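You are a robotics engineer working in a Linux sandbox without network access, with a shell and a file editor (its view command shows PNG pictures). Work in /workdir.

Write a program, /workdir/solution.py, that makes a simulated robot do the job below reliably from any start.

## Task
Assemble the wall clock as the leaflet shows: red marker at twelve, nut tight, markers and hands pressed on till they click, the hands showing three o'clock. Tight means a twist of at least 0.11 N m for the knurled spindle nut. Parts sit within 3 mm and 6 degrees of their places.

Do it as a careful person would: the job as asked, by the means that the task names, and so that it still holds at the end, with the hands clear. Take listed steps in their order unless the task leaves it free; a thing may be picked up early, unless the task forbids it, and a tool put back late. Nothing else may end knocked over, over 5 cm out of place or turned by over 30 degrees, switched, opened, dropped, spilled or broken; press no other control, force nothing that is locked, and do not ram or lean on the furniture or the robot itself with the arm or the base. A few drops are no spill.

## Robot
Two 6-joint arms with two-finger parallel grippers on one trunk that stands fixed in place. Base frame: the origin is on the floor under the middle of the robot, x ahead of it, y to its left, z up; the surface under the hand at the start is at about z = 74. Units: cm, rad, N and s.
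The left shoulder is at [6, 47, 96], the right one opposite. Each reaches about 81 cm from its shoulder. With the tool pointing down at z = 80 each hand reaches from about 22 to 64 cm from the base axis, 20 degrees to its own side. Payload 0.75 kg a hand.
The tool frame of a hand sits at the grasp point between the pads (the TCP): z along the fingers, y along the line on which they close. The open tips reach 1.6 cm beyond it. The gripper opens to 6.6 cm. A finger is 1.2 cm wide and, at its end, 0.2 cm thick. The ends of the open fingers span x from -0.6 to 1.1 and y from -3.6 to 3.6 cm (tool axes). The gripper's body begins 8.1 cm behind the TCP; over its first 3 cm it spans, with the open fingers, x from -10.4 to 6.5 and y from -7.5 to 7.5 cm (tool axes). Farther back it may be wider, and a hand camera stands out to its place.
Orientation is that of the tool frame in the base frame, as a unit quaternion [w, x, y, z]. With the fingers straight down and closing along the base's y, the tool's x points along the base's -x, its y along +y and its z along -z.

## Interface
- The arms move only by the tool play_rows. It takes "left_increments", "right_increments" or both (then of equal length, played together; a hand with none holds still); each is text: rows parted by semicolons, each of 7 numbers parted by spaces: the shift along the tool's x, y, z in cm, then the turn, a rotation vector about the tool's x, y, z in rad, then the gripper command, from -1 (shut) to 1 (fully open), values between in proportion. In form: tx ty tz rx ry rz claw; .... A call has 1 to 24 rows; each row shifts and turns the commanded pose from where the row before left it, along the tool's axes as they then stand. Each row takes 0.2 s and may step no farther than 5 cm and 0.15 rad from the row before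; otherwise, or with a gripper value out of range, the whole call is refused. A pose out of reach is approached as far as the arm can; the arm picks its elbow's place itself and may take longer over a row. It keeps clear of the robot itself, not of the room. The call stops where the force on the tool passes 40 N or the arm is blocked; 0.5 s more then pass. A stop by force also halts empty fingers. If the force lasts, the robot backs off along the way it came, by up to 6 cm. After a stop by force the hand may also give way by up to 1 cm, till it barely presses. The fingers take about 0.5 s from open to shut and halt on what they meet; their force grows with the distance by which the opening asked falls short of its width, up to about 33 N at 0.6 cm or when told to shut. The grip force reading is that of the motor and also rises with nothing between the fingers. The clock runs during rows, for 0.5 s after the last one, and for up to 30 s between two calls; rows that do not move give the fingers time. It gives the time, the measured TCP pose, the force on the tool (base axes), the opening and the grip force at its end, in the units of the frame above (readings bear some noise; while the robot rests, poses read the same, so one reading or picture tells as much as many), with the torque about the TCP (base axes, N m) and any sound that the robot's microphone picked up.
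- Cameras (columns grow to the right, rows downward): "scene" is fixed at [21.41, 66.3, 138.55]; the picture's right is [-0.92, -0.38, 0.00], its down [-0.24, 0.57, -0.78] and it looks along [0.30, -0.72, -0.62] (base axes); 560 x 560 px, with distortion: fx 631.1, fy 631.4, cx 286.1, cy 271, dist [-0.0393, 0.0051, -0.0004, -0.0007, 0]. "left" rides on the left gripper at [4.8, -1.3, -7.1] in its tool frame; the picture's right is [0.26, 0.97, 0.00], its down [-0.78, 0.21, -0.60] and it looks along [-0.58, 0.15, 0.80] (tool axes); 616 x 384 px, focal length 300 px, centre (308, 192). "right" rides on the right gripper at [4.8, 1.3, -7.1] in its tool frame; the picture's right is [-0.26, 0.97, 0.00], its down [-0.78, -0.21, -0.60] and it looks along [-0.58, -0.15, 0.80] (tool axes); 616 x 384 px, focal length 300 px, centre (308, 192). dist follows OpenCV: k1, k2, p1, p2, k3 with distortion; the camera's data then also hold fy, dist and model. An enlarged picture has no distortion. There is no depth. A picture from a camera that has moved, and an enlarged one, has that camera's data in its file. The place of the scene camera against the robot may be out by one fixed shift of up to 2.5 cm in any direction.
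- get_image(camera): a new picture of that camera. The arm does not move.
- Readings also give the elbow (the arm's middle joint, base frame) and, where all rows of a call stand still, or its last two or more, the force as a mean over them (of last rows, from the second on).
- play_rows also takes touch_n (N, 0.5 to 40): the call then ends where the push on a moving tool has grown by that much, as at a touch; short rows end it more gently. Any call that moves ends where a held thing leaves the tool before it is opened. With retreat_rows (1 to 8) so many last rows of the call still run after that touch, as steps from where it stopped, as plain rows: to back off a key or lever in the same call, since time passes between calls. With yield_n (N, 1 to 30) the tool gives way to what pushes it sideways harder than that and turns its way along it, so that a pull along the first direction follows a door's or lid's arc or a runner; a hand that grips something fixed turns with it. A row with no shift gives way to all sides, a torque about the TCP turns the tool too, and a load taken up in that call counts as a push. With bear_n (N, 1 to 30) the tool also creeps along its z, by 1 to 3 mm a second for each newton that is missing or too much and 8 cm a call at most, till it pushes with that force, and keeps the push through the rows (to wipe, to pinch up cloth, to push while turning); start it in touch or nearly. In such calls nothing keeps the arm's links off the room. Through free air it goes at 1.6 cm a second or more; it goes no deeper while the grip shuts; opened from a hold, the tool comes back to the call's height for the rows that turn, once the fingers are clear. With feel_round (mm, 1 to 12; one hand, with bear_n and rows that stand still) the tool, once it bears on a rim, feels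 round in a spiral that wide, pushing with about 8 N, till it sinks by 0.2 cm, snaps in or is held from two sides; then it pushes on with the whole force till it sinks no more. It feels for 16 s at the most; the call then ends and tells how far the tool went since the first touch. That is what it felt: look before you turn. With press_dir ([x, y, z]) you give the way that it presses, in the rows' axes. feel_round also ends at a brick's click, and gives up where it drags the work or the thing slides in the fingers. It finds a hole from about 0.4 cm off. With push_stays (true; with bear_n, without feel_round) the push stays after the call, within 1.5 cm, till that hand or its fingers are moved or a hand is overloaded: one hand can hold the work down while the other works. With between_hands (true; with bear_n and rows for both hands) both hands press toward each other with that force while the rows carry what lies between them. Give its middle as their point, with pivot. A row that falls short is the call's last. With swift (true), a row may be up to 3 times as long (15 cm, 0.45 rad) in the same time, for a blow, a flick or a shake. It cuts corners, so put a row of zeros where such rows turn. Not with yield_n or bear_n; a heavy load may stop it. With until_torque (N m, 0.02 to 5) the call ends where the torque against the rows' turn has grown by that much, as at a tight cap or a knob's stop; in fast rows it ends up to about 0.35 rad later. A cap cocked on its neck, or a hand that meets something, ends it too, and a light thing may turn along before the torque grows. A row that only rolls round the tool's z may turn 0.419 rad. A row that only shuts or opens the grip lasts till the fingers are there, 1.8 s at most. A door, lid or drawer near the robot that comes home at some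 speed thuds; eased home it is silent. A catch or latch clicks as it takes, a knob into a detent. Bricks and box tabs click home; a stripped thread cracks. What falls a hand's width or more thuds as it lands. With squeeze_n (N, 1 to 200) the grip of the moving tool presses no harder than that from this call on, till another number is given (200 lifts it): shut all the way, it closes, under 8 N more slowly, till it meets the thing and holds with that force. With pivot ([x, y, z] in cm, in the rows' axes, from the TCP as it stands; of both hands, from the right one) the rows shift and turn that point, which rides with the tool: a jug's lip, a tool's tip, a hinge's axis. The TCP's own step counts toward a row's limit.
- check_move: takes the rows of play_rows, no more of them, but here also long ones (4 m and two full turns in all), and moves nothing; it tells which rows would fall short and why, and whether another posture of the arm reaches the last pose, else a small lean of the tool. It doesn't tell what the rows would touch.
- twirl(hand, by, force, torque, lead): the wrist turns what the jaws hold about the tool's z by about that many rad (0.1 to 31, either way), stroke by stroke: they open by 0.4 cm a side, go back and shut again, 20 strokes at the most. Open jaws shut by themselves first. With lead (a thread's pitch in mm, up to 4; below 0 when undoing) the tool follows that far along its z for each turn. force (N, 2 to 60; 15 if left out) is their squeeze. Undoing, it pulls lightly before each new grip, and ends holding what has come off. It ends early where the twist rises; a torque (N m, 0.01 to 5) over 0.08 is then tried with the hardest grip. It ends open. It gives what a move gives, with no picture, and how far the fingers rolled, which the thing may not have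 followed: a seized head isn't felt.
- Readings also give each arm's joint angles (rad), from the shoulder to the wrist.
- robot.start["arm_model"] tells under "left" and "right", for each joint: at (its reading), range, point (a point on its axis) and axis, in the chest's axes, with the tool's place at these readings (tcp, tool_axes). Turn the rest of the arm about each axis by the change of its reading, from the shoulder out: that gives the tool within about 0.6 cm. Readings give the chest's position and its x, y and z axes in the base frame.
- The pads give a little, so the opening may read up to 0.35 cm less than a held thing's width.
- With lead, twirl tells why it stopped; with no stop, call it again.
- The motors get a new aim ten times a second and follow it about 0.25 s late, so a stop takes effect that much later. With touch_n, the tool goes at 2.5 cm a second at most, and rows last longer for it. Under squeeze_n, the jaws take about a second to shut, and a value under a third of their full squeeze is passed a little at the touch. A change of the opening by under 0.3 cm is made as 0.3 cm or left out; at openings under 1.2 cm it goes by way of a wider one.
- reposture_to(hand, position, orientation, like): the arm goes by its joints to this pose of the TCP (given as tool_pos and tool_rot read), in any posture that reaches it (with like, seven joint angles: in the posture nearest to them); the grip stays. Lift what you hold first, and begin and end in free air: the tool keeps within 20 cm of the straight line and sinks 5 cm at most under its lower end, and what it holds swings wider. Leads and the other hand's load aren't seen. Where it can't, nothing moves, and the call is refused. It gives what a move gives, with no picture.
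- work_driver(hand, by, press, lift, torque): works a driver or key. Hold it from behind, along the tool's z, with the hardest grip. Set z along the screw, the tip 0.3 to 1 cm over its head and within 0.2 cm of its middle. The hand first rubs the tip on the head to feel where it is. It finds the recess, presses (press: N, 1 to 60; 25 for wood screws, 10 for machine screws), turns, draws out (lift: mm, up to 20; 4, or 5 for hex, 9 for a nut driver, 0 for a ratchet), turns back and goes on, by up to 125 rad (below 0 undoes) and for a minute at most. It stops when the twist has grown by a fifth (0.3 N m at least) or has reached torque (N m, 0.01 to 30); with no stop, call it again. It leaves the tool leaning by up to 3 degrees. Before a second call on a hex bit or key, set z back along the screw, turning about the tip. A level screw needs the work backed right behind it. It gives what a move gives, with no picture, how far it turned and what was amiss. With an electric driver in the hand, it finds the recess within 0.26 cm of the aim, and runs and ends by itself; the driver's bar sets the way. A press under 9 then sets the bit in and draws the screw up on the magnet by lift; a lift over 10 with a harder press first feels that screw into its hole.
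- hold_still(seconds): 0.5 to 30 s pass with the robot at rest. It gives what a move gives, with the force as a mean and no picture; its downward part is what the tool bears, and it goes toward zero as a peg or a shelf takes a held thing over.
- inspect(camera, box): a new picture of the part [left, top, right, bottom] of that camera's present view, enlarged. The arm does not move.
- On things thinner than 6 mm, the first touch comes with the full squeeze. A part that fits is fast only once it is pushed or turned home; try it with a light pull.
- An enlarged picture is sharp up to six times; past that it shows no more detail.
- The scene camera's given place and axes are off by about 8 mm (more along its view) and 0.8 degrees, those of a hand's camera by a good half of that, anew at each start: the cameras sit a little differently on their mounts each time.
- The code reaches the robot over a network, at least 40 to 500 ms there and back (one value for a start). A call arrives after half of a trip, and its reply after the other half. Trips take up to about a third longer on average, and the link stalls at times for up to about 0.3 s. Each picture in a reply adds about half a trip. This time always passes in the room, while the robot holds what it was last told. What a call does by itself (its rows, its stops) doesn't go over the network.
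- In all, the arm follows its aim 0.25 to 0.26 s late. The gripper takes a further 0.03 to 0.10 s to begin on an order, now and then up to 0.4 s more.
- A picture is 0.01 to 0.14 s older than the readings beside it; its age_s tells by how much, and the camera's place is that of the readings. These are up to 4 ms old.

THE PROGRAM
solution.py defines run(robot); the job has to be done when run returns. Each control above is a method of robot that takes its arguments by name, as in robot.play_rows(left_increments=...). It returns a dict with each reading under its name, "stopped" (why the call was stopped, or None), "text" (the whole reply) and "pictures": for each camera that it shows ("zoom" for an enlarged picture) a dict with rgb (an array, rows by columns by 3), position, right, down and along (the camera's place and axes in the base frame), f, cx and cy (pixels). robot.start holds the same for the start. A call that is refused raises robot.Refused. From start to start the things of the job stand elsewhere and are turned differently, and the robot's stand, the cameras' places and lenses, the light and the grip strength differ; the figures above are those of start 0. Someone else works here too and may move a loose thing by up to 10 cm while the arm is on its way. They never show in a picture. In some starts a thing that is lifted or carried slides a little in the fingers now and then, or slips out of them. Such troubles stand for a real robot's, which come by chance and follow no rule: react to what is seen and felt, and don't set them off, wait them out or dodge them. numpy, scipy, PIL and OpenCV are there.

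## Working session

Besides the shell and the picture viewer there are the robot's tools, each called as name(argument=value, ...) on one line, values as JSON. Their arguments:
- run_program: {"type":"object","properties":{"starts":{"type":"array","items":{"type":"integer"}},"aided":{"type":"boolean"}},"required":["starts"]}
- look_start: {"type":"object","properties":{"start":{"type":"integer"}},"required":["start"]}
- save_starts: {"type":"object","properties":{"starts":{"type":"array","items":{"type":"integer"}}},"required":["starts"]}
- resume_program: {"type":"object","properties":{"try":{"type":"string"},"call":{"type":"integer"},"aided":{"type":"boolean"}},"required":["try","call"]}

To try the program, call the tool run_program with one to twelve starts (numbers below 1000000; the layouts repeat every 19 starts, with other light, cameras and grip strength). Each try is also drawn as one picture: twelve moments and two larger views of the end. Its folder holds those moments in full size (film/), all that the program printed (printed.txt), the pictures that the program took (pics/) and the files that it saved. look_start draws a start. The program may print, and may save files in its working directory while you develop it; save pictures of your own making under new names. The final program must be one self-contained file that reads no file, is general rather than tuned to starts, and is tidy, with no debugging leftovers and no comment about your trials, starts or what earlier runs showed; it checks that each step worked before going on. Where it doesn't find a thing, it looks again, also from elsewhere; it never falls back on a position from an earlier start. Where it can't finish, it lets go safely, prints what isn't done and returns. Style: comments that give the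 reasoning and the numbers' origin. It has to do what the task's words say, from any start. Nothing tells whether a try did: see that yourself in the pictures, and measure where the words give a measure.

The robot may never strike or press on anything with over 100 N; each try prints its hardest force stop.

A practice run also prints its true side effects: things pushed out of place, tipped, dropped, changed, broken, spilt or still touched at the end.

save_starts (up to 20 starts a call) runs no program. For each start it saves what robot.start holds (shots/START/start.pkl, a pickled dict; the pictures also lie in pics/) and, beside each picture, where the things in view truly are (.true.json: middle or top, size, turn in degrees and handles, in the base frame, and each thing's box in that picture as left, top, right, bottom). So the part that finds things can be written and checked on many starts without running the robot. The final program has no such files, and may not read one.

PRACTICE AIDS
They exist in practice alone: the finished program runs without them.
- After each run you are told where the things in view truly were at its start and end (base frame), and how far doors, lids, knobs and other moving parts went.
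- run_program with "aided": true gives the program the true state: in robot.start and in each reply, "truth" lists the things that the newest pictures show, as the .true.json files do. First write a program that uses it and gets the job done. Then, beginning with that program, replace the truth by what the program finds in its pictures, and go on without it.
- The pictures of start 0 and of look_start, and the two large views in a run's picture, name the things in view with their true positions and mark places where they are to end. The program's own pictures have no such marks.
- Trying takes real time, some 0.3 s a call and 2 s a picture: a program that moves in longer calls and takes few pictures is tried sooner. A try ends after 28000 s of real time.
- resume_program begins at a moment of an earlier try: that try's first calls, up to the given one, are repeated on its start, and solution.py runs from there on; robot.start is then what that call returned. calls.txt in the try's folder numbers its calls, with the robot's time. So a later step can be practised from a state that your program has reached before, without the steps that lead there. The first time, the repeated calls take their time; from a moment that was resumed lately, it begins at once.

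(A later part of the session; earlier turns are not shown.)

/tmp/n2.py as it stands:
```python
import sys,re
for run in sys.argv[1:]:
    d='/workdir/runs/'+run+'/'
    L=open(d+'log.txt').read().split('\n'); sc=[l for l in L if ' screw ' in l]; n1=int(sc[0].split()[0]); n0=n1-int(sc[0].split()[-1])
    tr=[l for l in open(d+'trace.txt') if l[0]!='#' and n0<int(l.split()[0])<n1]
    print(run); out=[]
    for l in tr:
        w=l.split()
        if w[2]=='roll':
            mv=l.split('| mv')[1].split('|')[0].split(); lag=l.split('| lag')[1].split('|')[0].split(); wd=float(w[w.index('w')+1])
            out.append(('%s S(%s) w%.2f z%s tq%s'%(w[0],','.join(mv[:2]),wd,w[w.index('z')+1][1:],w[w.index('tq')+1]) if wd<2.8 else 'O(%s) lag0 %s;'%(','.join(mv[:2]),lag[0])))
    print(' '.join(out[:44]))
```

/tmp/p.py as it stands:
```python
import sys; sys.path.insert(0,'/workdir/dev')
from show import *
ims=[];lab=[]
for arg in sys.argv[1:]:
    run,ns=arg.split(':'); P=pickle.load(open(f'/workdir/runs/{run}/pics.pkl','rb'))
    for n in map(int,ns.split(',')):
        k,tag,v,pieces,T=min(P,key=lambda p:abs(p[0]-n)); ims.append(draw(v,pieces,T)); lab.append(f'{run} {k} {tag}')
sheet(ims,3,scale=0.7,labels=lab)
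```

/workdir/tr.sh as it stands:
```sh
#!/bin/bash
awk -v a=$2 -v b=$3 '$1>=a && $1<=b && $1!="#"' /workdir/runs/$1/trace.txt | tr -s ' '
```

```bash
cd /workdir; for s in 19 28 35; do echo == $s; grep -n -A70 "FIT orange" runs/045_start$s/log.txt | head -75 | cut -c1-170; done
```

```text
== 19
147: 755 1045.0 FIT orange rosette try 1
148- 755 1045.0   move orange rosette left from [62.  10.1 76.1] tilt 0 hold 38 
149- 759 1053.8    see True moved -1 1 0 1.00 vs truth [1 2 -2] tilt 1/0
150- 773 1070.9    down True [-0.8  1.2 -0.2] F -3 1 1 calls 14 q2 1.02
151- 778 1077.1    inhand True [-0.5 -0.3 -0.3] [ 1.   0.8 -0.8] 0.98 w 4.21
152- 793 1093.0    enter [-0.4 -0.9  1.4] F 0 0 5 pushes 2 calls 15 q2 0.96 q4 0.61 tilt 39 hour 0
153- 800 1099.8    gauge [-0.04  1.48] vs truth [2 2 -2] tilt 0/0
154- 800 1099.8 FIT brass nut try 1
155- 800 1099.8   move brass nut left from [62.1 18.6 76.2] tilt 0 hold 52 
156- 803 1105.2    see True moved -1 1 0 1.00 vs truth [0 3 -2] tilt 0/0
157- 807 1110.3    down True [-1.   0.9 -0.2] F -10 2 5 calls 4 q2 1.21
158- 812 1118.2    inhand True [-0.6 -0.1  2.1] [-0.2  2.3  0.2] 0.65 w 2.22
159- 821 1127.7    enter [-0.   0.1  1. ] F -3 8 4 pushes 0 calls 9 q2 1.06 q4 0.70 tilt 54 hour 5
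160- 828 1135.4    gauge [ 0.8  -1.42] vs truth [1 2 -10] tilt 0/0
161- 837 1152.5    down True [ 0.1 -0.3 -1.8] F -10 -10 3 calls 6 q2 0.90
162- 974 1360.6    TEXT ['stopped in row 2 (right hand): the held thing left the tool; the commanded pose is now the measured one']
163- 975 1361.2    TEXT ['stopped in row 1 (right hand): the held thing left the tool; the commanded pose is now the measured one']
164-1001 1390.4    screw False calls 173
165-1001 1390.4 FIT brass nut try 2
166-1005 1394.1    dial True 5 8 1 [ 0.1 -0.   0.4]
167-1006 1394.1    gauge [ 0.21 -1.22] vs truth [1 2 -2] tilt 0/0
168-1013 1406.7    down True [ 0.3 -0.3 -1.8] F -6 -6 3 calls 5 q2 0.88
169-1020 1419.4 !! Trying again (nut): it slipped out of the fingers
170-1022 1422.4 search None []
171-1022 1422.4 searched None 0 views
172-1022 1422.4 FIT brass nut try 3
173-1027 1426.1    gauge [ 0.17 -0.63] vs truth [1 2 -2] tilt 0/0
174-1034 1436.0    down True [-0.7  0.2 -2. ] F -6 -6 2 calls 5 q2 0.87
175-1044 1448.5    screw True calls 17
176-1049 1452.2    gauge [ 0.16 -0.62] vs truth [1 2 -2] tilt 0/0
177-1049 1452.2 search None []
178-1049 1452.2 searched None 0 views
179-1049 1452.2 FIT brass nut try 4
180-1053 1455.4    gauge [ 0.16 -0.85] vs truth [1 2 -2] tilt 0/0
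181-1059 1464.6    down True [-0.2  0.4  0.5] F 2 2 3 calls 4 q2 0.87
182-1073 1480.5    screw True calls 20
183-1078 1484.4    gauge [ 0.17 -1.69] vs truth [1 2 -2] tilt 0/0
184-1078 1484.4 search None []
185-1078 1484.4 searched None 0 views
186-1078 1484.4 FIT brass nut try 5
187-1082 1487.5    gauge [0.17 3.3 ] vs truth [1 2 -2] tilt 0/0
188-1088 1496.7    down True [-0.5 -0.2 -1.3] F 0 0 1 calls 4 q2 0.89
189-1096 1507.1    screw True calls 14
190-1101 1510.8    gauge [ 0.15 -3.35] vs truth [1 2 -2] tilt 0/0
191-1101 1510.8 search None []
192-1101 1510.8 searched None 0 views
193-1101 1510.8 FIT brass nut try 6
194-1105 1514.0    gauge [ 0.18 -3.88] vs truth [1 2 -2] tilt 0/0
195-1111 1522.8    down True [ 0.7 -0.   0.7] F 0 -1 2 calls 4 q2 0.89
196-1120 1533.9    screw True calls 15
197-1125 1537.6    gauge [0.16 0.92] vs truth [1 2 -2] tilt 0/0
198-1125 1537.6 search None []
199-1125 1537.6 searched None 0 views
200-1125 1537.6 FIT brass nut try 7
201-1129 1540.8    gauge [0.17 2.49] vs truth [1 2 -2] tilt 0/0
202-1137 1551.9    down True [-0.5  0.2 -2. ] F 1 0 5 calls 6 q2 0.88
203-1147 1564.3    screw True calls 18
204-1152 1568.5    gauge [0.15 0.88] vs truth [1 2 -2] tilt 0/0
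205-1152 1568.5 search None []
206-1152 1568.5 searched None 0 views
207-1152 1568.5 FIT brass nut try 8
208-1156 1571.8    gauge [ 0.17 -1.68] vs truth [1 2 -2] tilt 0/0
209-1162 1580.6    down True [ 0.1  0.4 -1.3] F 0 0 3 calls 4 q2 0.87
210-1174 1595.4    screw True calls 18
211-1179 1599.2    gauge [ 0.18 -0.08] vs truth [1 2 -2] tilt 0/0
212-1179 1599.2 search None []
213-1179 1599.2 searched None 0 views
214-1179 1599.2 FIT brass nut try 9
215-1183 1602.3    gauge [0.15 1.3 ] vs truth [1 2 -2] tilt 0/0
216-1195 1617.7    down True [ 0.3 -0.2 -0.3] F 0 0 2 calls 10 q2 0.87
217-1205 1630.3    screw True calls 22
== 28
144: 628  871.2 FIT orange rosette try 1
145- 628  871.2   move orange rosette left from [67.1  6.9 75.8] tilt 0 hold 45 
146- 632  880.8    see True moved -2 -1 0 1.00 vs truth [-4 0 -5] tilt 1/0
147- 638  887.2    down True [ 1.1  0.  -1.1] F -3 3 2 calls 6 q2 0.73
148- 643  894.0    inhand True [-1.9  0.3  1.1] [-1.3 -1.1  1.4] 0.99 w 4.25
149- 657  906.9    enter [0.7 0.5 1. ] F -2 8 8 pushes 0 calls 14 q2 1.07 q4 0.82 tilt 48 hour 0
150- 664  913.6    gauge [-0.06  0.01] vs truth [-2 0 -3] tilt 1/2
151- 664  913.6 FIT brass nut try 1
152- 664  913.6   move brass nut left from [67.1 15.3 75.9] tilt 0 hold 45 
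153- 667  919.5    see True moved 0 -1 -1 0.96 vs truth [-3 -1 -6] tilt 5/0
154- 672  924.8    down True [ 1.   0.5 -1.2] F 2 0 0 calls 5 q2 0.83
155- 677  931.5    inhand True [-1.6  0.1  0.4] [ 0.1 -0.3 -0.1] 0.93 w 2.27
156- 693  946.4    enter [ 0.8 -0.1  1.5] F 2 -6 13 pushes 3 calls 16 q2 1.02 q4 0.89 tilt 48 hour 3
157- 700  953.1    gauge [ 0.75 -0.7 ] vs truth [-3 0 -11] tilt 1/2
158- 714  974.9    down True [-0.6 -0.   0. ] F -6 -8 2 calls 11 q2 1.10
159- 811 1118.5    screw True calls 111
160- 816 1121.8    gauge [0.09 2.51] vs truth [-3 0 -3] tilt 1/2
161- 816 1121.8 FIT black hour hand try 1
162- 816 1121.8   move black hour hand right from [ 66.7 -22.2  75.9] tilt 0 hold 29 
163- 819 1126.9    see True moved -1 0 0 1.00 vs truth [-5 -1 -4] tilt 0/0
164- 828 1137.6    down True [-0.7  0.7  0.7] F -10 -2 3 calls 9 q2 1.02
165- 829 1138.6 !! Trying again (hour hand): the fingers shut to 0.0 cm
166- 831 1141.4 search [ 66.79 -21.9   76.57] ['black hour hand']
167- 844 1164.5    dial True 1 1 2 [ 0.4 -0.3 -0.1]
168- 845 1164.5 searched None 3 views
169- 845 1164.5    black hour hand       [ 66.8 -22.1  75.9] vs truth [-3 0 -4] tilt 0/0
170- 845 1164.5 FIT black hour hand try 2
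171- 845 1164.5   move black hour hand right from [ 66.8 -22.1  75.9] tilt 0 hold -45 
172- 849 1174.5    see True moved -1 -1 0 1.00 vs truth [-5 -2 -4] tilt 0/0
173- 856 1181.9    down True [ 0.9  0.4 -1.4] F -4 -1 3 calls 7 q2 1.12
174- 861 1187.4    inhand True [-0.4  0.3  0.3] [-0.5 -0.7 -0.3] 1.00 w 1.26
175- 868 1194.5    enter [-0.6  0.8  4.4] F 1 0 3 pushes 0 calls 7 q2 1.44 q4 0.98 tilt 44 hour 6
176- 869 1194.5    inhand True [ 0.1 -0.1 -0.2] [0.8 0.4 0.4] 0.86 w 1.26
177- 872 1197.7    HEARD ['heard: snap']
178- 873 1198.5    press True [22] sank 2.5
179- 879 1204.0    gauge [0.02 0.69] vs truth [-2 0 -4] tilt 1/2
180- 879 1204.0 FIT teal minute hand try 1
181- 879 1204.0   move teal minute hand right from [ 66.6 -33.6  76. ] tilt 0 hold 45 
182- 883 1213.3    see True moved -1 1 0 0.98 no truth
183- 887 1218.2    down True [ 0.1 -0.3  0.8] F -10 -6 3 calls 4 q2 0.88
184- 893 1228.7    inhand True [-1.3  0.2  1.5] [ 1.5  0.9 -0.9] 0.98 w 1.26
185- 903 1239.0    enter [-1.   0.4  2.6] F 2 2 9 pushes 4 calls 10 q2 1.39 q4 1.05 tilt 45 hour 6
186- 904 1239.0    inhand True [-0.   0.1 -0.1] [ 0.7 -1.  -0.7] 0.97 w 1.26
187- 907 1242.3    HEARD ['heard: snap']
188- 908 1243.1    press True [22] sank -0.1
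189- 914 1249.3    gauge [ 0.01 -0.39] no truth
190- 915 1254.2 !! The clock is assembled and shows three o'clock.
== 35
153: 701 1139.5 FIT orange rosette try 1
154- 701 1139.5   move orange rosette left from [61.4 14.6 75.7] tilt 1 hold 29 
155- 704 1145.2    see True moved 0 0 0 1.00 vs truth [0 -3 -6] tilt 0/0
156- 709 1152.2    down True [ 1.   0.3 -1.1] F 0 0 3 calls 5 q2 1.03
157- 714 1159.5    inhand True [-0.7  0.1  1.3] [-0.   1.4 -0. ] 1.00 w 4.25
158- 727 1175.2    enter [-0.4  0.7  0.4] F -4 7 3 pushes 0 calls 13 q2 1.33 q4 0.82 tilt 31 hour 0
159- 734 1182.4    gauge [-0.04  0.08] vs truth [-1 -2 -5] tilt 0/1
160- 734 1182.4 FIT brass nut try 1
161- 734 1182.4   move brass nut left from [61.6 23.2 75.8] tilt 0 hold 20 
162- 737 1188.9    see True moved -1 -1 0 1.00 vs truth [0 -4 -6] tilt 7/0
163- 741 1194.9    down True [-0.4  0.5 -0.2] F 3 0 2 calls 4 q2 0.95
164- 746 1201.2    inhand True [-1.2  0.2  1.3] [-0.8 -1.   0.3] 0.84 w 2.29
165- 761 1218.7    enter [-0.  -0.1  1.3] F 2 -2 2 pushes 0 calls 15 q2 1.18 q4 0.97 tilt 19 hour 3
166- 768 1225.9    gauge [0.76 0.6 ] vs truth [-1 -2 -12] tilt 0/1
167- 783 1252.5    down True [ 0.1  0.6 -0.5] F 1 -1 2 calls 12 q2 0.92
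168- 867 1403.9    screw True calls 99
169- 872 1407.9    gauge [ 0.1  -1.66] vs truth [-1 -2 -5] tilt 0/1
170- 872 1407.9 FIT black hour hand try 1
171- 872 1407.9   move black hour hand right from [ 60.9 -14.5  75.8] tilt 0 hold -29 
172- 875 1413.7    see True moved 0 0 0 1.00 vs truth [-4 -5 -5] tilt 0/0
173- 888 1430.7    down True [-1.5 -0.7 -1.2] F -7 -4 4 calls 13 q2 1.03
174- 893 1437.2    inhand True [-1.3  0.2  0.6] [-0.2  0.4 -5.3] 0.99 w 1.24
175- 896 1439.9    inhand True [-0.1  0.   0.2] [ 0.1 -0.2 -0.1] 0.95 w 1.24
176- 904 1450.4    enter [-0.2  0.3  3.2] F 1 1 6 pushes 0 calls 8 q2 1.09 q4 1.16 tilt 29 hour 5
177- 905 1450.4    inhand True [ 0.1 -0.1  0.1] [-1.2  1.1 -3.7] 0.89 w 1.22
178- 907 1454.2    TEXT ['stopped in row 1 (right hand): the held thing left the tool; the commanded pose is now the measured one']
179- 907 1454.2 !! Trying again (hour hand): the right arm was held back (stopped in row 1 (right hand): the held thing left the tool; the commanded pose is now the measu
180- 908 1456.2 !! Trying again (hour hand): it slipped out of the fingers
181- 910 1459.6 search [39.42 -0.89 86.22] ['black hour hand']
182-1170 1890.0 searched None 58 views
183-1170 1890.0    MISSING black hour hand
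184-1170 1890.0 !! Trying again (hour hand): the black hour hand was not found
185-1170 1890.0 search None ['black hour hand']
186-1403 2249.2 searched None 54 views
187-1403 2249.2    MISSING black hour hand
188-1403 2249.2 !! Trying again (hour hand): the black hour hand was not found
189-1403 2249.2 search None ['black hour hand']
190-1640 2623.1 searched None 55 views
191-1640 2623.1    black hour hand       [40.4 -1.1 77.4] vs truth [12 -6 -25] tilt 0/1
192-1640 2623.1 FIT black hour hand try 2
193-1640 2623.1 !! Trying again (hour hand): there is no room to take it
194-1640 2623.1 search [40.38 -1.14 77.37] ['black hour hand']
195-1896 3029.3 searched None 54 views
196-1896 3029.3    MISSING black hour hand
197-1896 3029.3 !! Trying again (hour hand): the black hour hand was not found
198-1896 3029.3 search None ['black hour hand']
199-2126 3375.3 searched None 55 views
200-2126 3375.3    MISSING black hour hand
201-2126 3375.3 !! Trying again (hour hand): the black hour hand was not found
202-2126 3375.3 search None ['black hour hand']
203-2369 3741.5 searched None 56 views
204-2369 3741.5    MISSING black hour hand
205-2369 3741.5 !! Trying again (hour hand): the black hour hand was not found
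206-2369 3741.5 search None ['black hour hand']
207-2454 3868.0    dial True 0 0 1 [ 0.8 -0.6  0.1]
208-2584 4079.3 searched None 52 views
209-2584 4079.3    MISSING black hour hand
210-2584 4079.3 !! Trying again (hour hand): the black hour hand was not found
211-2584 4079.3 search None ['black hour hand']
212-2819 4435.8 searched None 54 views
213-2819 4435.8    MISSING black hour hand
214-2819 4435.8 !! Trying again (hour hand): the black hour hand was not found
215-2819 4435.8 search None ['black hour hand']
216-3049 4785.7 searched None 55 views
217-3049 4785.7    MISSING black hour hand
218-3049 4785.7 !! Trying again (hour hand): the black hour hand was not found
219-3049 4785.7 !! Giving up: too many mishaps in one step
220-3051 4801.6 !! Not done: black hour hand, teal minute hand
```

```bash
cd /workdir; python3 /tmp/n2.py 045_start19 045_start21 045_start26; ./tr.sh 045_start19 828 870 | cut -c1-190; ./tr.sh 045_start28 816 831 | cut -c1-190
```

```text
045_start19
838 S(0,1) w2.30 z8.31 tq0.07 O(-6,9) lag0 -17; 849 S(0,0) w2.30 z8.35 tq0.07 O(-5,6) lag0 -11; 855 S(-3,4) w2.30 z8.34 tq0.07 O(-4,3) lag0 1; 867 S(2,0) w2.30 z8.35 tq0.07 O(-1,2) lag0 -4; 871 S(-2,0) w2.30 z8.30 tq0.11 O(-1,1) lag0 -9; 885 S(1,-1) w2.30 z8.31 tq0.07 O(-2,1) lag0 -8; 890 S(-2,1) w2.34 z8.30 tq0.03 O(4,-2) lag0 -7; 898 S(1,0) w2.38 z8.37 tq0.10 O(-9,9) lag0 -15; 900 S(11,-10) w2.38 z8.32 tq0.08 O(-9,6) lag0 -8; 911 S(0,-1) w2.30 z8.50 tq0.02 O(1,0) lag0 -1; 914 S(1,-1) w2.34 z8.52 tq0.06 O(-1,0) lag0 -1; 916 S(0,1) w2.34 z8.39 tq0.06 O(-2,1) lag0 -4; 919 S(1,0) w2.34 z8.37 tq0.03 O(0,0) lag0 -3; 927 S(1,-1) w2.30 z8.38 tq0.06 O(-3,4) lag0 -6; 936 S(-1,0) w2.34 z8.39 tq-0.00 O(0,0) lag0 -5; 946 S(1,0) w2.30 z8.36 tq0.04 O(-1,1) lag0 -2; 950 S(0,0) w2.38 z8.40 tq0.06 O(0,0) lag0 -4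; 957 S(1,-1) w2.30 z8.51 tq0.04 O(-3,1) lag0 -5; 962 S(4,-2) w2.34 z8.50 tq0.11 O(0,0) lag0 -3; 966 S(-1,1) w2.34 z8.30 tq-0.11 O(-4,5) lag0 -9; 970 S(0,-1) w2.11 z8.36 tq0.14 971 S(0,0) w2.11 z8.35 tq0.18 972 S(0,0) w2.11 z8.32 tq0.21 973 S(0,-3) w1.76 z8.30 tq-0.06
045_start21
785 S(-1,2) w2.30 z8.32 tq0.03 O(-5,4) lag0 -7; 793 S(0,1) w2.32 z8.46 tq0.04 O(1,0) lag0 -1; 795 S(-1,0) w2.32 z8.33 tq0.01 O(-2,2) lag0 -6; 803 S(-1,1) w2.32 z8.29 tq0.02 O(3,-2) lag0 -1; 807 S(-2,2) w2.34 z8.26 tq-0.01 O(1,-1) lag0 -2; 811 S(-1,1) w2.32 z8.24 tq0.13 O(0,0) lag0 -4; 821 S(3,-1) w2.34 z8.25 tq0.04 O(-9,10) lag0 -11; 828 S(0,0) w2.33 z8.44 tq0.01 O(-3,0) lag0 0; 835 S(0,1) w2.33 z8.24 tq0.04 O(0,0) lag0 0; 839 S(1,0) w2.38 z8.39 tq0.03 O(-3,2) lag0 -1; 842 S(0,0) w2.32 z8.25 tq-0.00 O(-3,3) lag0 -7; 847 S(2,0) w2.35 z8.78 tq0.00 O(-1,2) lag0 3; 850 S(0,-1) w2.32 z8.59 tq-0.03 O(0,2) lag0 3; 853 S(-2,1) w2.32 z8.27 tq0.08 O(0,0) lag0 -1; 862 S(-2,1) w2.32 z8.29 tq0.05 O(0,-1) lag0 -2; 868 S(-2,1) w2.32 z8.28 tq0.01 O(-1,0) lag0 -3; 873 S(1,-1) w2.33 z8.37 tq0.06 O(0,0) lag0 1; 879 S(1,-1) w2.38 z8.29 tq0.06 O(-5,4) lag0 -5; 885 S(1,-1) w2.39 z8.48 tq0.03 O(-6,7) lag0 -4; 891 S(0,1) w2.38 z8.28 tq-0.06 O(0,0) lag0 0; 894 S(0,0) w2.26 z8.31 tq0.23 895 S(0,0) w2.26 z8.32 tq0.23 896 S(0,0) w2.26 z8.31 tq0.32 897 S(0,0) w2.26 z8.30 tq0.38
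045_start26
831 S(1,0) w2.30 z8.51 tq-0.02 O(-1,1) lag0 3; 836 S(0,0) w2.35 z8.66 tq0.07 O(-1,-1) lag0 2; 843 S(-1,-1) w2.30 z8.45 tq0.01 O(0,0) lag0 1; 845 S(0,0) w2.32 z8.41 tq-0.01 O(0,0) lag0 2; 847 S(-1,1) w2.30 z8.33 tq0.02 O(0,-1) lag0 2; 852 S(1,-1) w2.35 z8.64 tq-0.00 O(-1,-1) lag0 0; 859 S(0,0) w2.30 z8.58 tq0.01 O(-1,-1) lag0 0; 862 S(0,-1) w2.32 z8.24 tq0.01 O(0,1) lag0 2; 865 S(0,-1) w2.30 z8.36 tq0.02 O(0,0) lag0 3; 871 S(0,0) w2.35 z8.43 tq-0.00 O(-2,0) lag0 3; 877 S(0,0) w2.30 z8.19 tq0.06 O(-1,2) lag0 -1; 882 S(0,0) w2.30 z8.53 tq0.03 O(0,0) lag0 2; 884 S(1,-1) w2.32 z8.27 tq-0.01 O(-1,1) lag0 2; 895 S(0,-1) w2.30 z8.32 tq0.01 O(-1,-1) lag0 2; 903 S(2,-1) w2.35 z8.22 tq0.02 O(-1,2) lag0 -1; 912 S(-2,0) w2.30 z8.25 tq0.05 O(2,-1) lag0 -1; 914 S(0,0) w2.35 z8.39 tq-0.02 O(0,0) lag0 0; 917 S(0,0) w2.24 z8.39 tq0.19 918 S(0,0) w2.21 z8.38 tq0.20 919 S(0,0) w2.21 z8.39 tq0.26 920 S(0,0) w2.21 z8.39 tq0.32
 829 r open_to cmd 0 0 0 | mv 0 -1 -3 | dqc 0 0 0 0 0 | lag -5 -10 4 0 -7 -5 | F 2 -1 1 q2 1.92 z 98.77 w 3.24 tq -0.00 
 830 l follow cmd -101 427 126 | mv -100 426 138 | dqc 692 -1072 1189 -81 223 | lag -1 -1 5 0 0 0 | F 0 -1 1 q2 1.92 z 99.07 w 6.59 tq -0.03 
 831 r follow cmd 131 341 -157 | mv 128 338 -164 | dqc 541 1050 -1071 -2 -118 | lag 0 -9 -9 -2 -1 1 | F -10 -10 0 q2 0.85 z 82.21 w 3.24 tq -0.02 
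 832 r follow cmd 2 1 -10 | mv 2 2 -6 | dqc 0 14 10 -2 -34 | lag -1 -6 0 -2 -11 2 | F -2 -2 2 q2 0.86 z 81.62 w 3.24 tq 0.00 
 833 r follow cmd 0 -1 -17 | mv 1 1 -14 | dqc 0 19 20 -2 -36 | lag -2 -7 10 -3 -14 2 | F 2 2 3 q2 0.88 z 80.22 w 3.24 tq -0.01 
 834 r follow cmd -1 -2 -9 | mv -1 -2 -9 | dqc 0 11 9 -2 -10 | lag -2 0 -3 -2 -1 2 | F 1 2 3 q2 0.89 z 79.32 w 3.24 tq 0.00 
 835 r follow cmd 0 0 -7 | mv -1 -1 -8 | dqc 0 10 6 1 -16 | lag -2 1 -6 0 -2 2 | F 2 2 2 q2 0.89 z 78.53 w 3.24 tq -0.02 
 836 r follow cmd 1 1 0 | mv 0 0 -2 | dqc 0 0 0 1 -5 | lag -2 0 -10 1 -5 1 | F -8 -7 2 q2 0.89 z 78.36 w 3.24 tq 0.00 
 837 r follow cmd 1 1 0 | mv 1 1 0 | dqc 0 0 0 1 -8 | lag -2 -3 -3 4 -12 0 | F -10 -10 3 q2 0.89 z 78.40 w 3.28 tq -0.01 
 838 r roll cmd 0 0 0 | mv 0 1 -1 | dqc 0 0 0 0 0 | lag -3 -7 1 3 -13 3 | F -2 -1 6 q2 0.89 z 78.31 w 2.30 tq 0.07 
 839 r roll cmd 0 0 0 | mv -6 9 1 | dqc 0 0 0 0 0 | lag -17 -10 10 -12 -13 -25 | F -2 3 7 q2 0.89 z 78.37 w 3.24 tq -0.11 
 840 r follow cmd 6 -10 -1 | mv 13 -17 0 | dqc -16 -4 10 -9 1 | lag -3 -6 1 0 -4 0 | F 0 0 3 q2 0.90 z 78.36 w 3.20 tq 0.01 
 841 r follow cmd -6 8 2 | mv -5 4 0 | dqc 13 0 -8 11 9 | lag 2 -8 -1 3 -9 2 | F -8 -9 1 q2 0.89 z 78.37 w 3.20 tq 0.01 
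 842 r follow cmd -1 4 1 | mv -2 5 0 | dqc 6 0 -2 3 -5 | lag 1 -13 9 -1 -19 -3 | F -3 -4 1 q2 0.89 z 78.41 w 3.20 tq 0.02 
 843 r follow cmd 1 -1 0 | mv 2 0 0 | dqc 0 0 0 -7 1 | lag 0 -15 12 2 -12 -3 | F 2 2 2 q2 0.89 z 78.42 w 3.20 tq -0.02 
 844 r follow cmd -1 -1 0 | mv 0 0 0 | dqc 0 0 0 -1 9 | lag 0 -15 11 2 -3 -2 | F 3 2 4 q2 0.89 z 78.40 w 3.20 tq 0.03 
 845 r follow cmd -1 -1 0 | mv -2 -2 0 | dqc 0 0 0 -1 8 | lag 0 -12 5 1 -2 -2 | F -5 -4 1 q2 0.89 z 78.37 w 3.20 tq 0.02 
 846 r follow cmd 1 1 0 | mv 0 0 0 | dqc 0 0 0 -1 -5 | lag -1 -12 4 0 -7 -2 | F -4 -4 2 q2 0.89 z 78.36 w 3.20 tq -0.00 
 847 r follow cmd 1 1 0 | mv 0 0 0 | dqc 0 0 0 -1 -5 | lag 0 -12 5 -1 -12 -1 | F -4 -6 2 q2 0.89 z 78.36 w 3.20 tq -0.03 
 848 r follow cmd 1 1 0 | mv 1 1 0 | dqc 0 0 0 -1 -5 | lag 0 -13 7 -1 -12 -1 | F 6 5 5 q2 0.89 z 78.38 w 3.20 tq -0.01 
 849 r roll cmd 0 0 0 | mv 0 0 0 | dqc 0 0 0 0 0 | lag 0 -14 7 2 -11 17 | F -1 -2 5 q2 0.89 z 78.35 w 2.30 tq 0.07 
 850 r roll cmd 0 0 0 | mv -5 6 0 | dqc 0 0 0 0 0 | lag -11 -14 8 -7 -9 -20 | F -3 2 6 q2 0.89 z 78.35 w 3.24 tq -0.09 
 851 r follow cmd 4 -7 -3 | mv 9 -10 1 | dqc -13 0 9 2 -3 | lag -3 -7 8 -1 -8 0 | F -1 0 2 q2 0.90 z 78.46 w 3.20 tq -0.04 
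 852 r follow cmd -4 4 1 | mv 0 0 -1 | dqc 8 -2 -1 6 4 | lag 4 -11 7 7 -4 2 | F 5 3 7 q2 0.90 z 78.34 w 3.16 tq 0.01 
 853 r follow cmd -4 4 -1 | mv -2 1 0 | dqc 8 2 0 8 1 | lag 10 -8 4 7 -6 4 | F 6 1 6 q2 0.90 z 78.36 w 3.16 tq 0.07 
 854 r follow cmd -2 3 0 | mv 0 0 0 | dqc 0 0 0 19 -4 | lag 11 -7 2 25 -7 -1 | F 10 3 10 q2 0.90 z 78.35 w 3.20 tq 0.08 
 855 r roll cmd 0 0 0 | mv -3 4 0 | dqc 0 0 0 0 0 | lag 7 -8 4 9 -7 17 | F 2 -1 3 q2 0.90 z 78.34 w 2.30 tq 0.07 
 856 r roll cmd 0 0 0 | mv -4 3 -1 | dqc 0 0 0 0 0 | lag 1 -12 7 0 -14 -16 | F 2 3 4 q2 0.90 z 78.20 w 3.35 tq -0.02 
 857 r follow cmd 5 -4 9 | mv 3 -4 5 | dqc -4 -13 -7 -25 14 | lag -2 -18 5 -1 -14 1 | F -4 -3 -1 q2 0.89 z 78.70 w 3.20 tq -0.02 
 858 r follow cmd 3 0 0 | mv 2 0 1 | dqc 0 0 0 -10 -10 | lag -1 -19 10 -7 -26 5 | F -8 -7 1 q2 0.89 z 78.81 w 3.20 tq -0.02 
 859 r follow cmd 1 0 -2 | mv 2 1 1 | dqc 0 3 2 -3 -10 | lag -2 -14 10 -3 -25 5 | F -8 -7 2 q2 0.90 z 78.91 w 3.20 tq -0.03 
 860 r follow cmd -1 0 -3 | mv 2 2 0 | dqc 0 4 3 3 -2 | lag -1 -10 12 -1 -13 5 | F 3 3 3 q2 0.90 z 78.91 w 3.20 tq -0.01 
 861 r follow cmd -3 -2 -4 | mv -1 -2 -3 | dqc 0 4 2 2 11 | lag -2 -5 6 3 -1 3 | F 1 1 2 q2 0.90 z 78.61 w 3.20 tq 0.03 
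 862 r follow cmd -1 0 0 | mv 0 -1 0 | dqc 0 0 0 4 6 | lag -1 -7 7 5 0 2 | F 1 0 1 q2 0.90 z 78.56 w 3.20 tq 0.01 
 863 r follow cmd -1 0 0 | mv -2 -1 -2 | dqc 0 0 0 4 2 | lag -1 -7 1 4 2 -1 | F -2 -3 4 q2 0.90 z 78.34 w 3.20 tq 0.02 
 864 r follow cmd 1 1 0 | mv -1 0 0 | dqc 0 0 0 -1 -7 | lag -1 -7 2 -1 -11 3 | F -11 -10 2 q2 0.90 z 78.37 w 3.20 tq 0.01 
 865 r follow cmd 2 1 0 | mv 1 1 0 | dqc 0 0 0 -3 -12 | lag -1 -7 2 -4 -14 3 | F 1 0 4 q2 0.90 z 78.38 w 3.20 tq -0.01 
 866 r follow cmd 1 0 0 | mv 0 0 0 | dqc 0 0 0 -3 -3 | lag -1 -8 3 -7 -17 4 | F -10 -10 4 q2 0.90 z 78.38 w 3.20 tq -0.07 
 867 r roll cmd 0 0 0 | mv 2 0 0 | dqc 0 0 0 0 0 | lag -3 -9 4 5 -11 14 | F -6 -6 1 q2 0.90 z 78.35 w 2.30 tq 0.07 
 868 r roll cmd 0 0 0 | mv -1 2 1 | dqc 0 0 0 0 0 | lag -4 -10 8 -4 -14 -3 | F -5 -3 2 q2 0.90 z 78.40 w 3.20 tq -0.04 
 869 r follow cmd 0 -2 0 | mv 1 -1 -1 | dqc 0 0 0 -9 6 | lag -3 -10 5 -9 -4 3 | F -4 -1 7 q2 0.90 z 78.35 w 3.20 tq -0.02 
 870 r follow cmd 0 -1 0 | mv 0 -1 0 | dqc 0 0 0 -4 6 | lag -4 -8 4 -6 -2 4 | F 1 1 4 q2 0.90 z 78.40 w 3.20 tq -0.04 
 817 r open_to cmd 0 0 0 | mv 0 0 -2 | dqc 0 0 0 0 0 | lag -2 -8 -20 3 8 3 | F 3 4 1 q2 1.17 z 84.91 w 2.23 tq 0.05 
 818 r follow cmd 241 -153 -52 | mv 238 -152 -51 | dqc -452 232 -159 135 -503 | lag 2 -2 -25 -9 4 14 | F -9 -2 2 q2 1.01 z 79.70 w 2.23 tq 0.06 
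 820 r follow cmd 6 2 -5 | mv 11 2 -4 | dqc 1 21 -16 2 -27 | lag 2 -15 2 4 -5 -2 | F 1 0 2 q2 0.99 z 79.33 w 2.23 tq 0.03 
 821 r follow cmd -7 -1 -15 | mv -9 0 -11 | dqc 1 5 35 11 -17 | lag 0 0 -16 -2 7 3 | F 1 0 3 q2 1.03 z 78.20 w 2.23 tq -0.02 
 822 r follow cmd 3 -1 -10 | mv 1 -1 -14 | dqc 0 19 3 -1 -36 | lag 0 -6 -13 -4 -6 5 | F -7 -2 3 q2 1.03 z 76.86 w 2.23 tq 0.00 
 823 r follow cmd 2 0 -5 | mv 4 1 -4 | dqc 0 12 1 3 -26 | lag 0 -7 -6 -3 -7 1 | F -4 -2 3 q2 1.03 z 76.52 w 2.23 tq 0.05 
 824 r follow cmd -1 -1 -4 | mv 0 -1 -2 | dqc 0 6 0 -6 3 | lag 0 -2 -10 -6 4 8 | F -1 -1 2 q2 1.03 z 76.35 w 2.23 tq -0.03 
 825 r follow cmd -1 0 -2 | mv -2 -1 -5 | dqc 0 3 0 0 6 | lag 1 -3 -17 -4 9 8 | F -3 0 2 q2 1.03 z 75.85 w 2.23 tq 0.03 
 826 r follow cmd 1 1 17 | mv 1 1 16 | dqc -2 -20 -22 1 47 | lag 0 -7 -10 7 1 -6 | F -12 -3 2 q2 1.01 z 77.41 w 2.23 tq 0.02 
 827 r follow cmd 0 0 -7 | mv -1 0 -8 | dqc 0 11 1 8 -12 | lag 0 -9 -7 11 -8 -9 | F -9 -3 3 q2 1.01 z 76.64 w 2.23 tq 0.06 
 828 r follow cmd 1 1 -4 | mv 0 1 -4 | dqc 0 8 0 8 -15 | lag 0 -9 -9 5 -8 -4 | F -10 -2 3 q2 1.01 z 76.26 w 2.23 tq 0.06 
 829 r open_to cmd 0 0 0 | mv 2 2 3 | dqc 0 0 0 0 0 | lag -1 -7 -2 1 -9 -4 | F -8 -3 4 q2 1.01 z 76.57 w 0.00 tq -0.03 
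 830 r open_to cmd 0 0 0 | mv 0 -1 -1 | dqc 0 0 0 0 0 | lag 0 -10 0 6 -10 -3 | F -5 -2 3 q2 1.01 z 76.45 w 2.20 tq -0.06 
 831 r lift cmd 3 1 61 | mv -1 0 32 | dqc 0 -100 -6 -24 66 | lag 0 -49 -17 -8 16 10 | F 10 3 -4 q2 1.01 z 79.62 w 2.20 tq -0.03 
```

```bash
cd /workdir; ./tr.sh 045_start35 872 910 | cut -c1-190; python3 /tmp/p.py 045_start28:819,849 045_start35:875,893,905
```

```text
 873 r open_to cmd 0 0 0 | mv 0 -1 -1 | dqc 0 0 0 0 0 | lag -3 -20 -11 1 3 -2 | F 4 4 1 q2 1.01 z 84.48 w 2.21 tq -0.05 
 874 r follow cmd 221 -128 -51 | mv 221 -126 -42 | dqc -480 138 15 375 -466 | lag -3 -2 -12 2 1 -1 | F -3 -2 2 q2 1.03 z 80.04 w 2.21 tq 0.00 
 876 r follow cmd 4 0 -9 | mv 1 0 -12 | dqc -2 22 -6 13 -27 | lag -5 -4 -15 9 -9 -10 | F -11 -5 2 q2 1.02 z 78.74 w 2.21 tq 0.04 
 877 r follow cmd 2 0 -14 | mv 4 0 -14 | dqc 0 24 5 12 -36 | lag -5 -8 -7 12 -7 -10 | F -10 -5 2 q2 1.03 z 77.38 w 2.21 tq 0.00 
 878 r follow cmd -2 0 -8 | mv -1 0 -6 | dqc 0 12 1 4 -3 | lag -4 -6 -7 8 -4 -4 | F -6 -1 2 q2 1.03 z 76.77 w 2.21 tq 0.03 
 879 r follow cmd -1 0 -7 | mv 1 0 -4 | dqc 0 12 1 4 -6 | lag -3 -1 -11 0 8 4 | F 3 1 3 q2 1.03 z 76.38 w 2.21 tq 0.04 
 880 r follow cmd -2 -1 -4 | mv -2 -1 -6 | dqc 0 5 0 -3 7 | lag -4 -4 -9 6 6 0 | F -7 -3 1 q2 1.03 z 75.80 w 2.21 tq -0.03 
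 881 r follow cmd 0 1 16 | mv -1 0 12 | dqc -1 -29 4 -2 16 | lag -3 -8 -13 -1 7 5 | F -5 -2 1 q2 1.03 z 76.99 w 2.21 tq -0.02 
 882 r follow cmd 1 0 -3 | mv 0 0 0 | dqc 0 6 1 4 -13 | lag -3 -2 -14 5 -2 -1 | F -2 -2 3 q2 1.03 z 76.96 w 2.21 tq 0.02 
 883 r follow cmd 1 0 -8 | mv 2 1 -6 | dqc 0 15 1 11 -20 | lag -3 3 -18 -3 8 6 | F 4 1 2 q2 1.04 z 76.40 w 2.21 tq 0.02 
 884 r follow cmd -1 -1 -4 | mv -2 -1 -7 | dqc 0 6 0 -3 2 | lag -3 -2 -20 -7 7 12 | F -9 -4 4 q2 1.04 z 75.70 w 2.21 tq -0.01 
 885 r follow cmd 1 1 20 | mv 2 -2 15 | dqc 1 -31 -12 -27 34 | lag 1 -12 -11 3 -3 5 | F -12 -5 1 q2 1.02 z 77.21 w 2.21 tq -0.01 
 886 r follow cmd 0 3 -4 | mv 2 3 2 | dqc 0 10 1 28 -11 | lag 0 -3 -8 6 -2 1 | F 2 0 3 q2 1.02 z 77.44 w 2.21 tq 0.00 
 887 r follow cmd -2 -1 -9 | mv -2 -1 -10 | dqc 0 13 1 0 1 | lag 0 -5 -8 5 0 -2 | F -4 -2 2 q2 1.03 z 76.48 w 2.21 tq -0.03 
 888 r follow cmd 0 0 -4 | mv -1 -1 -5 | dqc 0 7 0 5 -8 | lag 0 -6 -8 9 -6 -7 | F -7 -4 4 q2 1.03 z 75.96 w 2.21 tq 0.01 
 889 r open_to cmd 0 0 0 | mv 1 -1 0 | dqc 0 0 0 0 0 | lag 2 -9 -4 8 -6 -4 | F -7 -4 2 q2 1.03 z 75.94 w 1.24 tq 0.00 
 890 r lift cmd 4 0 59 | mv -1 -2 28 | dqc -2 -101 -1 -35 56 | lag 1 -55 -11 2 5 4 | F 5 1 -4 q2 1.03 z 78.78 w 1.24 tq -0.02 
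 891 r follow cmd -223 137 25 | mv -213 139 58 | dqc 341 -73 30 87 428 | lag 3 -8 -3 7 5 -3 | F 2 2 2 q2 1.05 z 84.59 w 1.24 tq 0.01 
 894 r follow cmd 1 -1 0 | mv -2 0 -2 | dqc -4 -4 11 7 -10 | lag -2 -12 -3 5 -3 1 | F 4 5 2 q2 1.07 z 84.39 w 1.24 tq 0.05 
 897 r follow cmd 3 1 -15 | mv 2 2 -11 | dqc -1 24 8 8 -33 | lag -2 -8 6 8 -13 -8 | F -1 0 2 q2 1.07 z 83.30 w 1.24 tq 0.07 
 898 r follow cmd 0 -1 -9 | mv 1 1 -8 | dqc 0 11 8 0 -13 | lag -2 -7 5 3 -4 -6 | F 1 1 3 q2 1.08 z 82.52 w 1.24 tq 0.00 
 899 r follow cmd -1 -2 -8 | mv 0 -1 -9 | dqc 0 11 7 -3 -7 | lag -2 -11 10 2 -7 -7 | F 0 1 3 q2 1.09 z 81.64 w 1.24 tq -0.01 
 900 r follow cmd 0 0 -5 | mv 0 0 -4 | dqc 0 6 3 1 -7 | lag -2 -10 12 4 -9 -9 | F 0 1 2 q2 1.09 z 81.24 w 1.24 tq -0.03 
 901 r follow cmd 0 0 -4 | mv 0 0 -4 | dqc 0 7 3 4 -8 | lag -2 -9 13 10 -12 -10 | F 2 2 3 q2 1.10 z 80.84 w 1.24 tq -0.03 
 902 r follow cmd 0 1 -4 | mv -1 0 -4 | dqc 0 7 3 8 -9 | lag -3 -8 10 12 -9 -10 | F -1 -2 4 q2 1.10 z 80.40 w 1.24 tq 0.04 
 903 r follow cmd 0 0 -4 | mv 0 0 -5 | dqc 0 7 3 3 -11 | lag -2 -9 10 9 -11 -9 | F 0 0 4 q2 1.10 z 79.94 w 1.24 tq 0.02 
 904 r follow cmd 0 0 -2 | mv 0 0 -2 | dqc 0 3 1 0 -5 | lag -1 -10 12 5 -14 -5 | F 1 1 6 q2 1.10 z 79.76 w 1.22 tq 0.02 
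 906 r lift cmd 3 3 47 | mv -1 -1 14 | dqc -1 -74 -19 -10 45 | lag -1 -56 -11 1 8 3 | F 1 3 -6 q2 1.08 z 81.16 w 1.24 tq -0.00 
 907 r follow cmd -4 -4 -23 | mv 1 1 12 | dqc 1 34 11 -4 -2 | lag 0 0 0 0 0 0 | F 1 -1 0 q2 1.09 z 82.35 w 0.00 tq -0.05 
 908 r lift cmd 2 2 59 | mv 1 0 39 | dqc 0 -90 -32 -14 59 | lag 2 -36 -1 0 -2 3 | F 0 1 -4 q2 1.06 z 86.22 w 0.00 tq 0.03 
 909 r open_to cmd 0 0 0 | mv 0 0 1 | dqc 0 0 0 0 0 | lag 1 -35 1 1 -2 3 | F 2 3 -4 q2 1.06 z 86.32 w 2.20 tq -0.00 
 910 r lift cmd 0 -1 40 | mv -1 -1 39 | dqc -1 -45 -52 -14 68 | lag 1 -29 -13 -3 4 8 | F -1 0 -5 q2 1.01 z 90.23 w 2.20 tq 0.01 
```

View /workdir/pics/m.png

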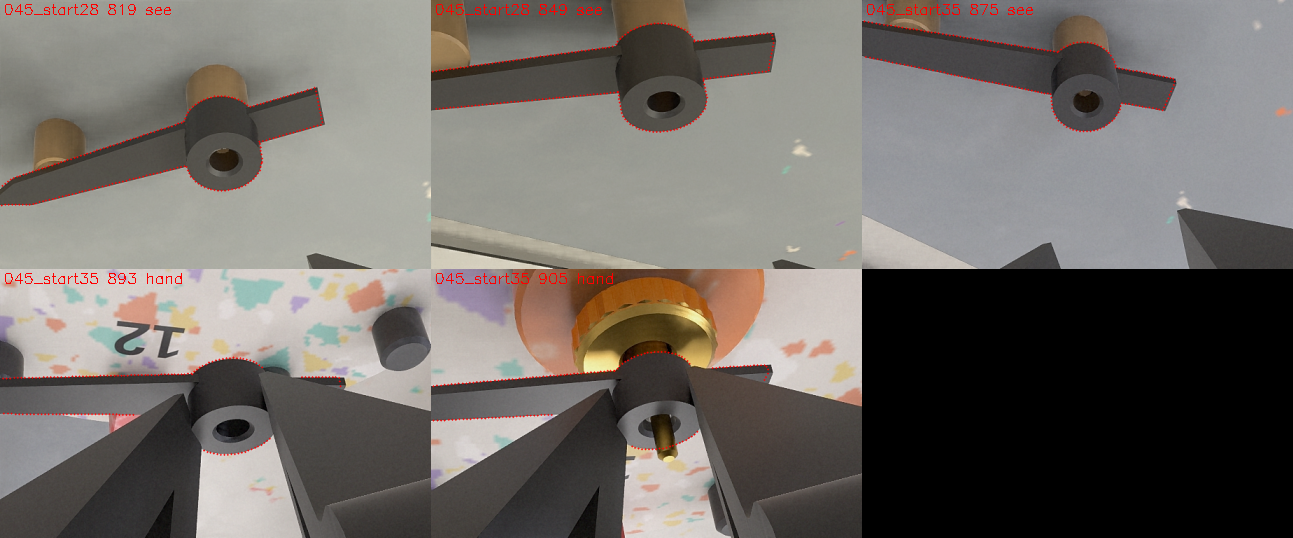

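```bash
cd /workdir; grep -h "move .* hand\|move brass\|move orange" runs/04[1-5]_*/log.txt | cut -c13-150 | sort | awk '{print}' | grep -c .; grep "move .* hand.*stopover\|move brass.*stopover\|move orange.*stopover" runs/04[1-5]_*/log.txt | cut -c1-170; cat /tmp/q2.py; cat dev/ed.py; cat dev/show.py
```

```text
115
runs/041_start8/log.txt: 687 1121.0   move brass nut left from [62.6 15.6 76.4] tilt 0 hold 29 stopover [39.7  5.5 74.9] tilt 0
runs/043_start16/log.txt: 882 1530.7   move black hour hand right from [ 60.9 -14.3  75.8] tilt 0 hold 38 stopover [ 51.7 -12.5  74.3] tilt 0
runs/043_start17/log.txt: 740 1213.1   move brass nut left from [63.  15.6 75. ] tilt 0 hold 29 stopover [49.6 -1.9 74.6] tilt 0
runs/043_start4/log.txt: 923 1163.1   move black hour hand right from [ 62.7 -10.7  76.2] tilt 0 hold -45 stopover [ 61.1 -30.2  74.7] tilt 0
runs/043_start9/log.txt: 714 1177.8   move brass nut left from [67.  15.4 75.9] tilt 0 hold 45 stopover [61.8 23.5 74.4] tilt 0
runs/044_start15/log.txt: 975 1210.5   move black hour hand right from [ 66.6 -16.8  76.3] tilt 0 hold 52 stopover [ 44.1 -26.   74.8] tilt 0
runs/044_start3/log.txt: 604  883.6   move orange rosette left from [66.2  8.4 76.2] tilt 0 hold 45 stopover [35.9 -4.  73.9] tilt 0
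runs/044_start3/log.txt: 662  964.3   move brass nut left from [66.3 16.8 76.3] tilt 0 hold 45 stopover [36.3  3.3 73.9] tilt 0
runs/044_start7/log.txt: 870 1377.9   move teal minute hand right from [ 67.6 -31.2  76.3] tilt 0 hold 29 stopover [ 44.8 -32.   74.7] tilt 0
runs/045_start26/log.txt: 971 1380.6   move teal minute hand right from [ 67.5 -31.2  76.4] tilt 0 hold 29 stopover [ 46.  -26.6  74.8] tilt 0
import sys; sys.path.insert(0,'/workdir/dev')
from show import *
j=pickle.load(open(sys.argv[1],'rb')); c=j.cell
p=[p for p in c.parts if not p.done and p.pose is not None][0]; p.tries=1
t=time.time(); o,arm,hold,stop=j.next_move(p)
print(p.name,o.name,arm and arm.side,None if hold is None else angle_between(hold[:3,2],-UP)*np.sign(hold[0,2]+1e-9),None if stop is None else (stop[:3,3],angle_between(stop[:3,2],UP)),time.time()-t)
def sub(f,*pairs):
    p='/workdir/dev/src/'+f; s=open(p).read()
    for a,b in zip(pairs[::2],pairs[1::2]):
        assert s.count(a)==1,(f,s.count(a),a[:70]); s=s.replace(a,b)
    open(p,'w').write(s)
def between(f,a,b,new):
    p='/workdir/dev/src/'+f; s=open(p).read(); i=s.index(a); k=s.index(b,i) if b else len(s)
    open(p,'w').write(s[:i]+new+s[k:])
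import sys,pickle; sys.path.insert(0,'/workdir/dev')
from probe import *
def sheet(ims,cols,out='/workdir/pics/m.png',scale=1,labels=None,gamma=0.8):
    ims=[cv2.resize((255*(np.asarray(i)[...,::-1]/255)**gamma).astype('u1'),None,fx=scale,fy=scale,interpolation=cv2.INTER_AREA) for i in ims]
    h=max(i.shape[0] for i in ims); w=max(i.shape[1] for i in ims)
    S=np.zeros((h*((len(ims)+cols-1)//cols),w*cols,3),'u1')
    for k,i in enumerate(ims):
        y,x=k//cols*h,k%cols*w; S[y:y+i.shape[0],x:x+i.shape[1]]=i
        cv2.putText(S,str(labels[k] if labels else k),(x+3,y+14),0,0.5,(0,0,255),1)
    cv2.imwrite(out,S)
def draw(v,pieces,T,col=(255,0,0),im=None,step=5):
    im=v.rgb.copy() if im is None else im
    for u in outline(v,pieces,T,step)[1]: cv2.circle(im,tuple(np.round(u).astype(int)),1,col,-1)
    return im
def grid(v,plane,half,px=480):
    sc=px/2/half; im,_=v.flat(plane,half,sc); im=im.copy(); ov=im.copy()
    for k in np.arange(-np.floor(half*2)/2,half,0.5):
        p=int(round((k+half)*sc)); col=(255,0,0) if abs(k-round(k))<.01 else (0,255,255)
        cv2.line(ov,(p,0),(p,px),col,1); cv2.line(ov,(0,p),(px,p),col,1)
    return cv2.addWeighted(im,0.7,ov,0.3,0)
def facing_plane(v,p):
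    d=v.camera[:3,3]-p; d[2]=0; d/=norm(d); return pose(p,np.c_[np.cross(UP,d),UP,d])
def plot(series,w=620,h=300,title=''):
    im=np.full((h,w,3),255,'u1'); X=np.concatenate([s[0] for s in series]); Y=np.concatenate([s[1] for s in series])
    x0,x1,y0,y1=X.min(),X.max()+1e-9,Y.min(),Y.max()+1e-9
    f=lambda x,y:np.c_[40+(w-50)*(np.array(x)-x0)/(x1-x0),h-20-(h-40)*(np.array(y)-y0)/(y1-y0)].round().astype('i4')
    if y0<0<y1: cv2.polylines(im,[f([x0,x1],[0,0])],False,(200,200,200))
    for s,col in zip(series,[(0,0,255),(255,0,0),(0,150,0),(0,0,0),(200,0,200),(0,200,200)]*9):
        P=f(*s); cv2.polylines(im,[P],False,col,1,cv2.LINE_AA)
        for p in P: cv2.circle(im,tuple(p),2,col,-1)
    for t,p in (('%.3g'%y1,(0,28)),('%.3g'%y0,(0,h-20)),('%.3g'%x0,(40,h-4)),('%.3g'%x1,(w-45,h-4)),(title,(100,12))): cv2.putText(im,t,p,0,0.42,(0,0,0),1,cv2.LINE_AA)
    return im
def saved_view(c,f,side):
    import json; from PIL import Image
    pic=json.load(open(f[:-3]+'json')); pic['rgb']=np.array(Image.open(f).convert('RGB')); a=c.arms[side=='right']
    q=inverse(a.shoulder,Arm.camera_of(pic)@inv(a.mount)); v=View(pic,a.camera(q),a.white)
    v.hidden=v.cover(fingers(2.4,6.7),a.grip(q),v.f/150); return v
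```

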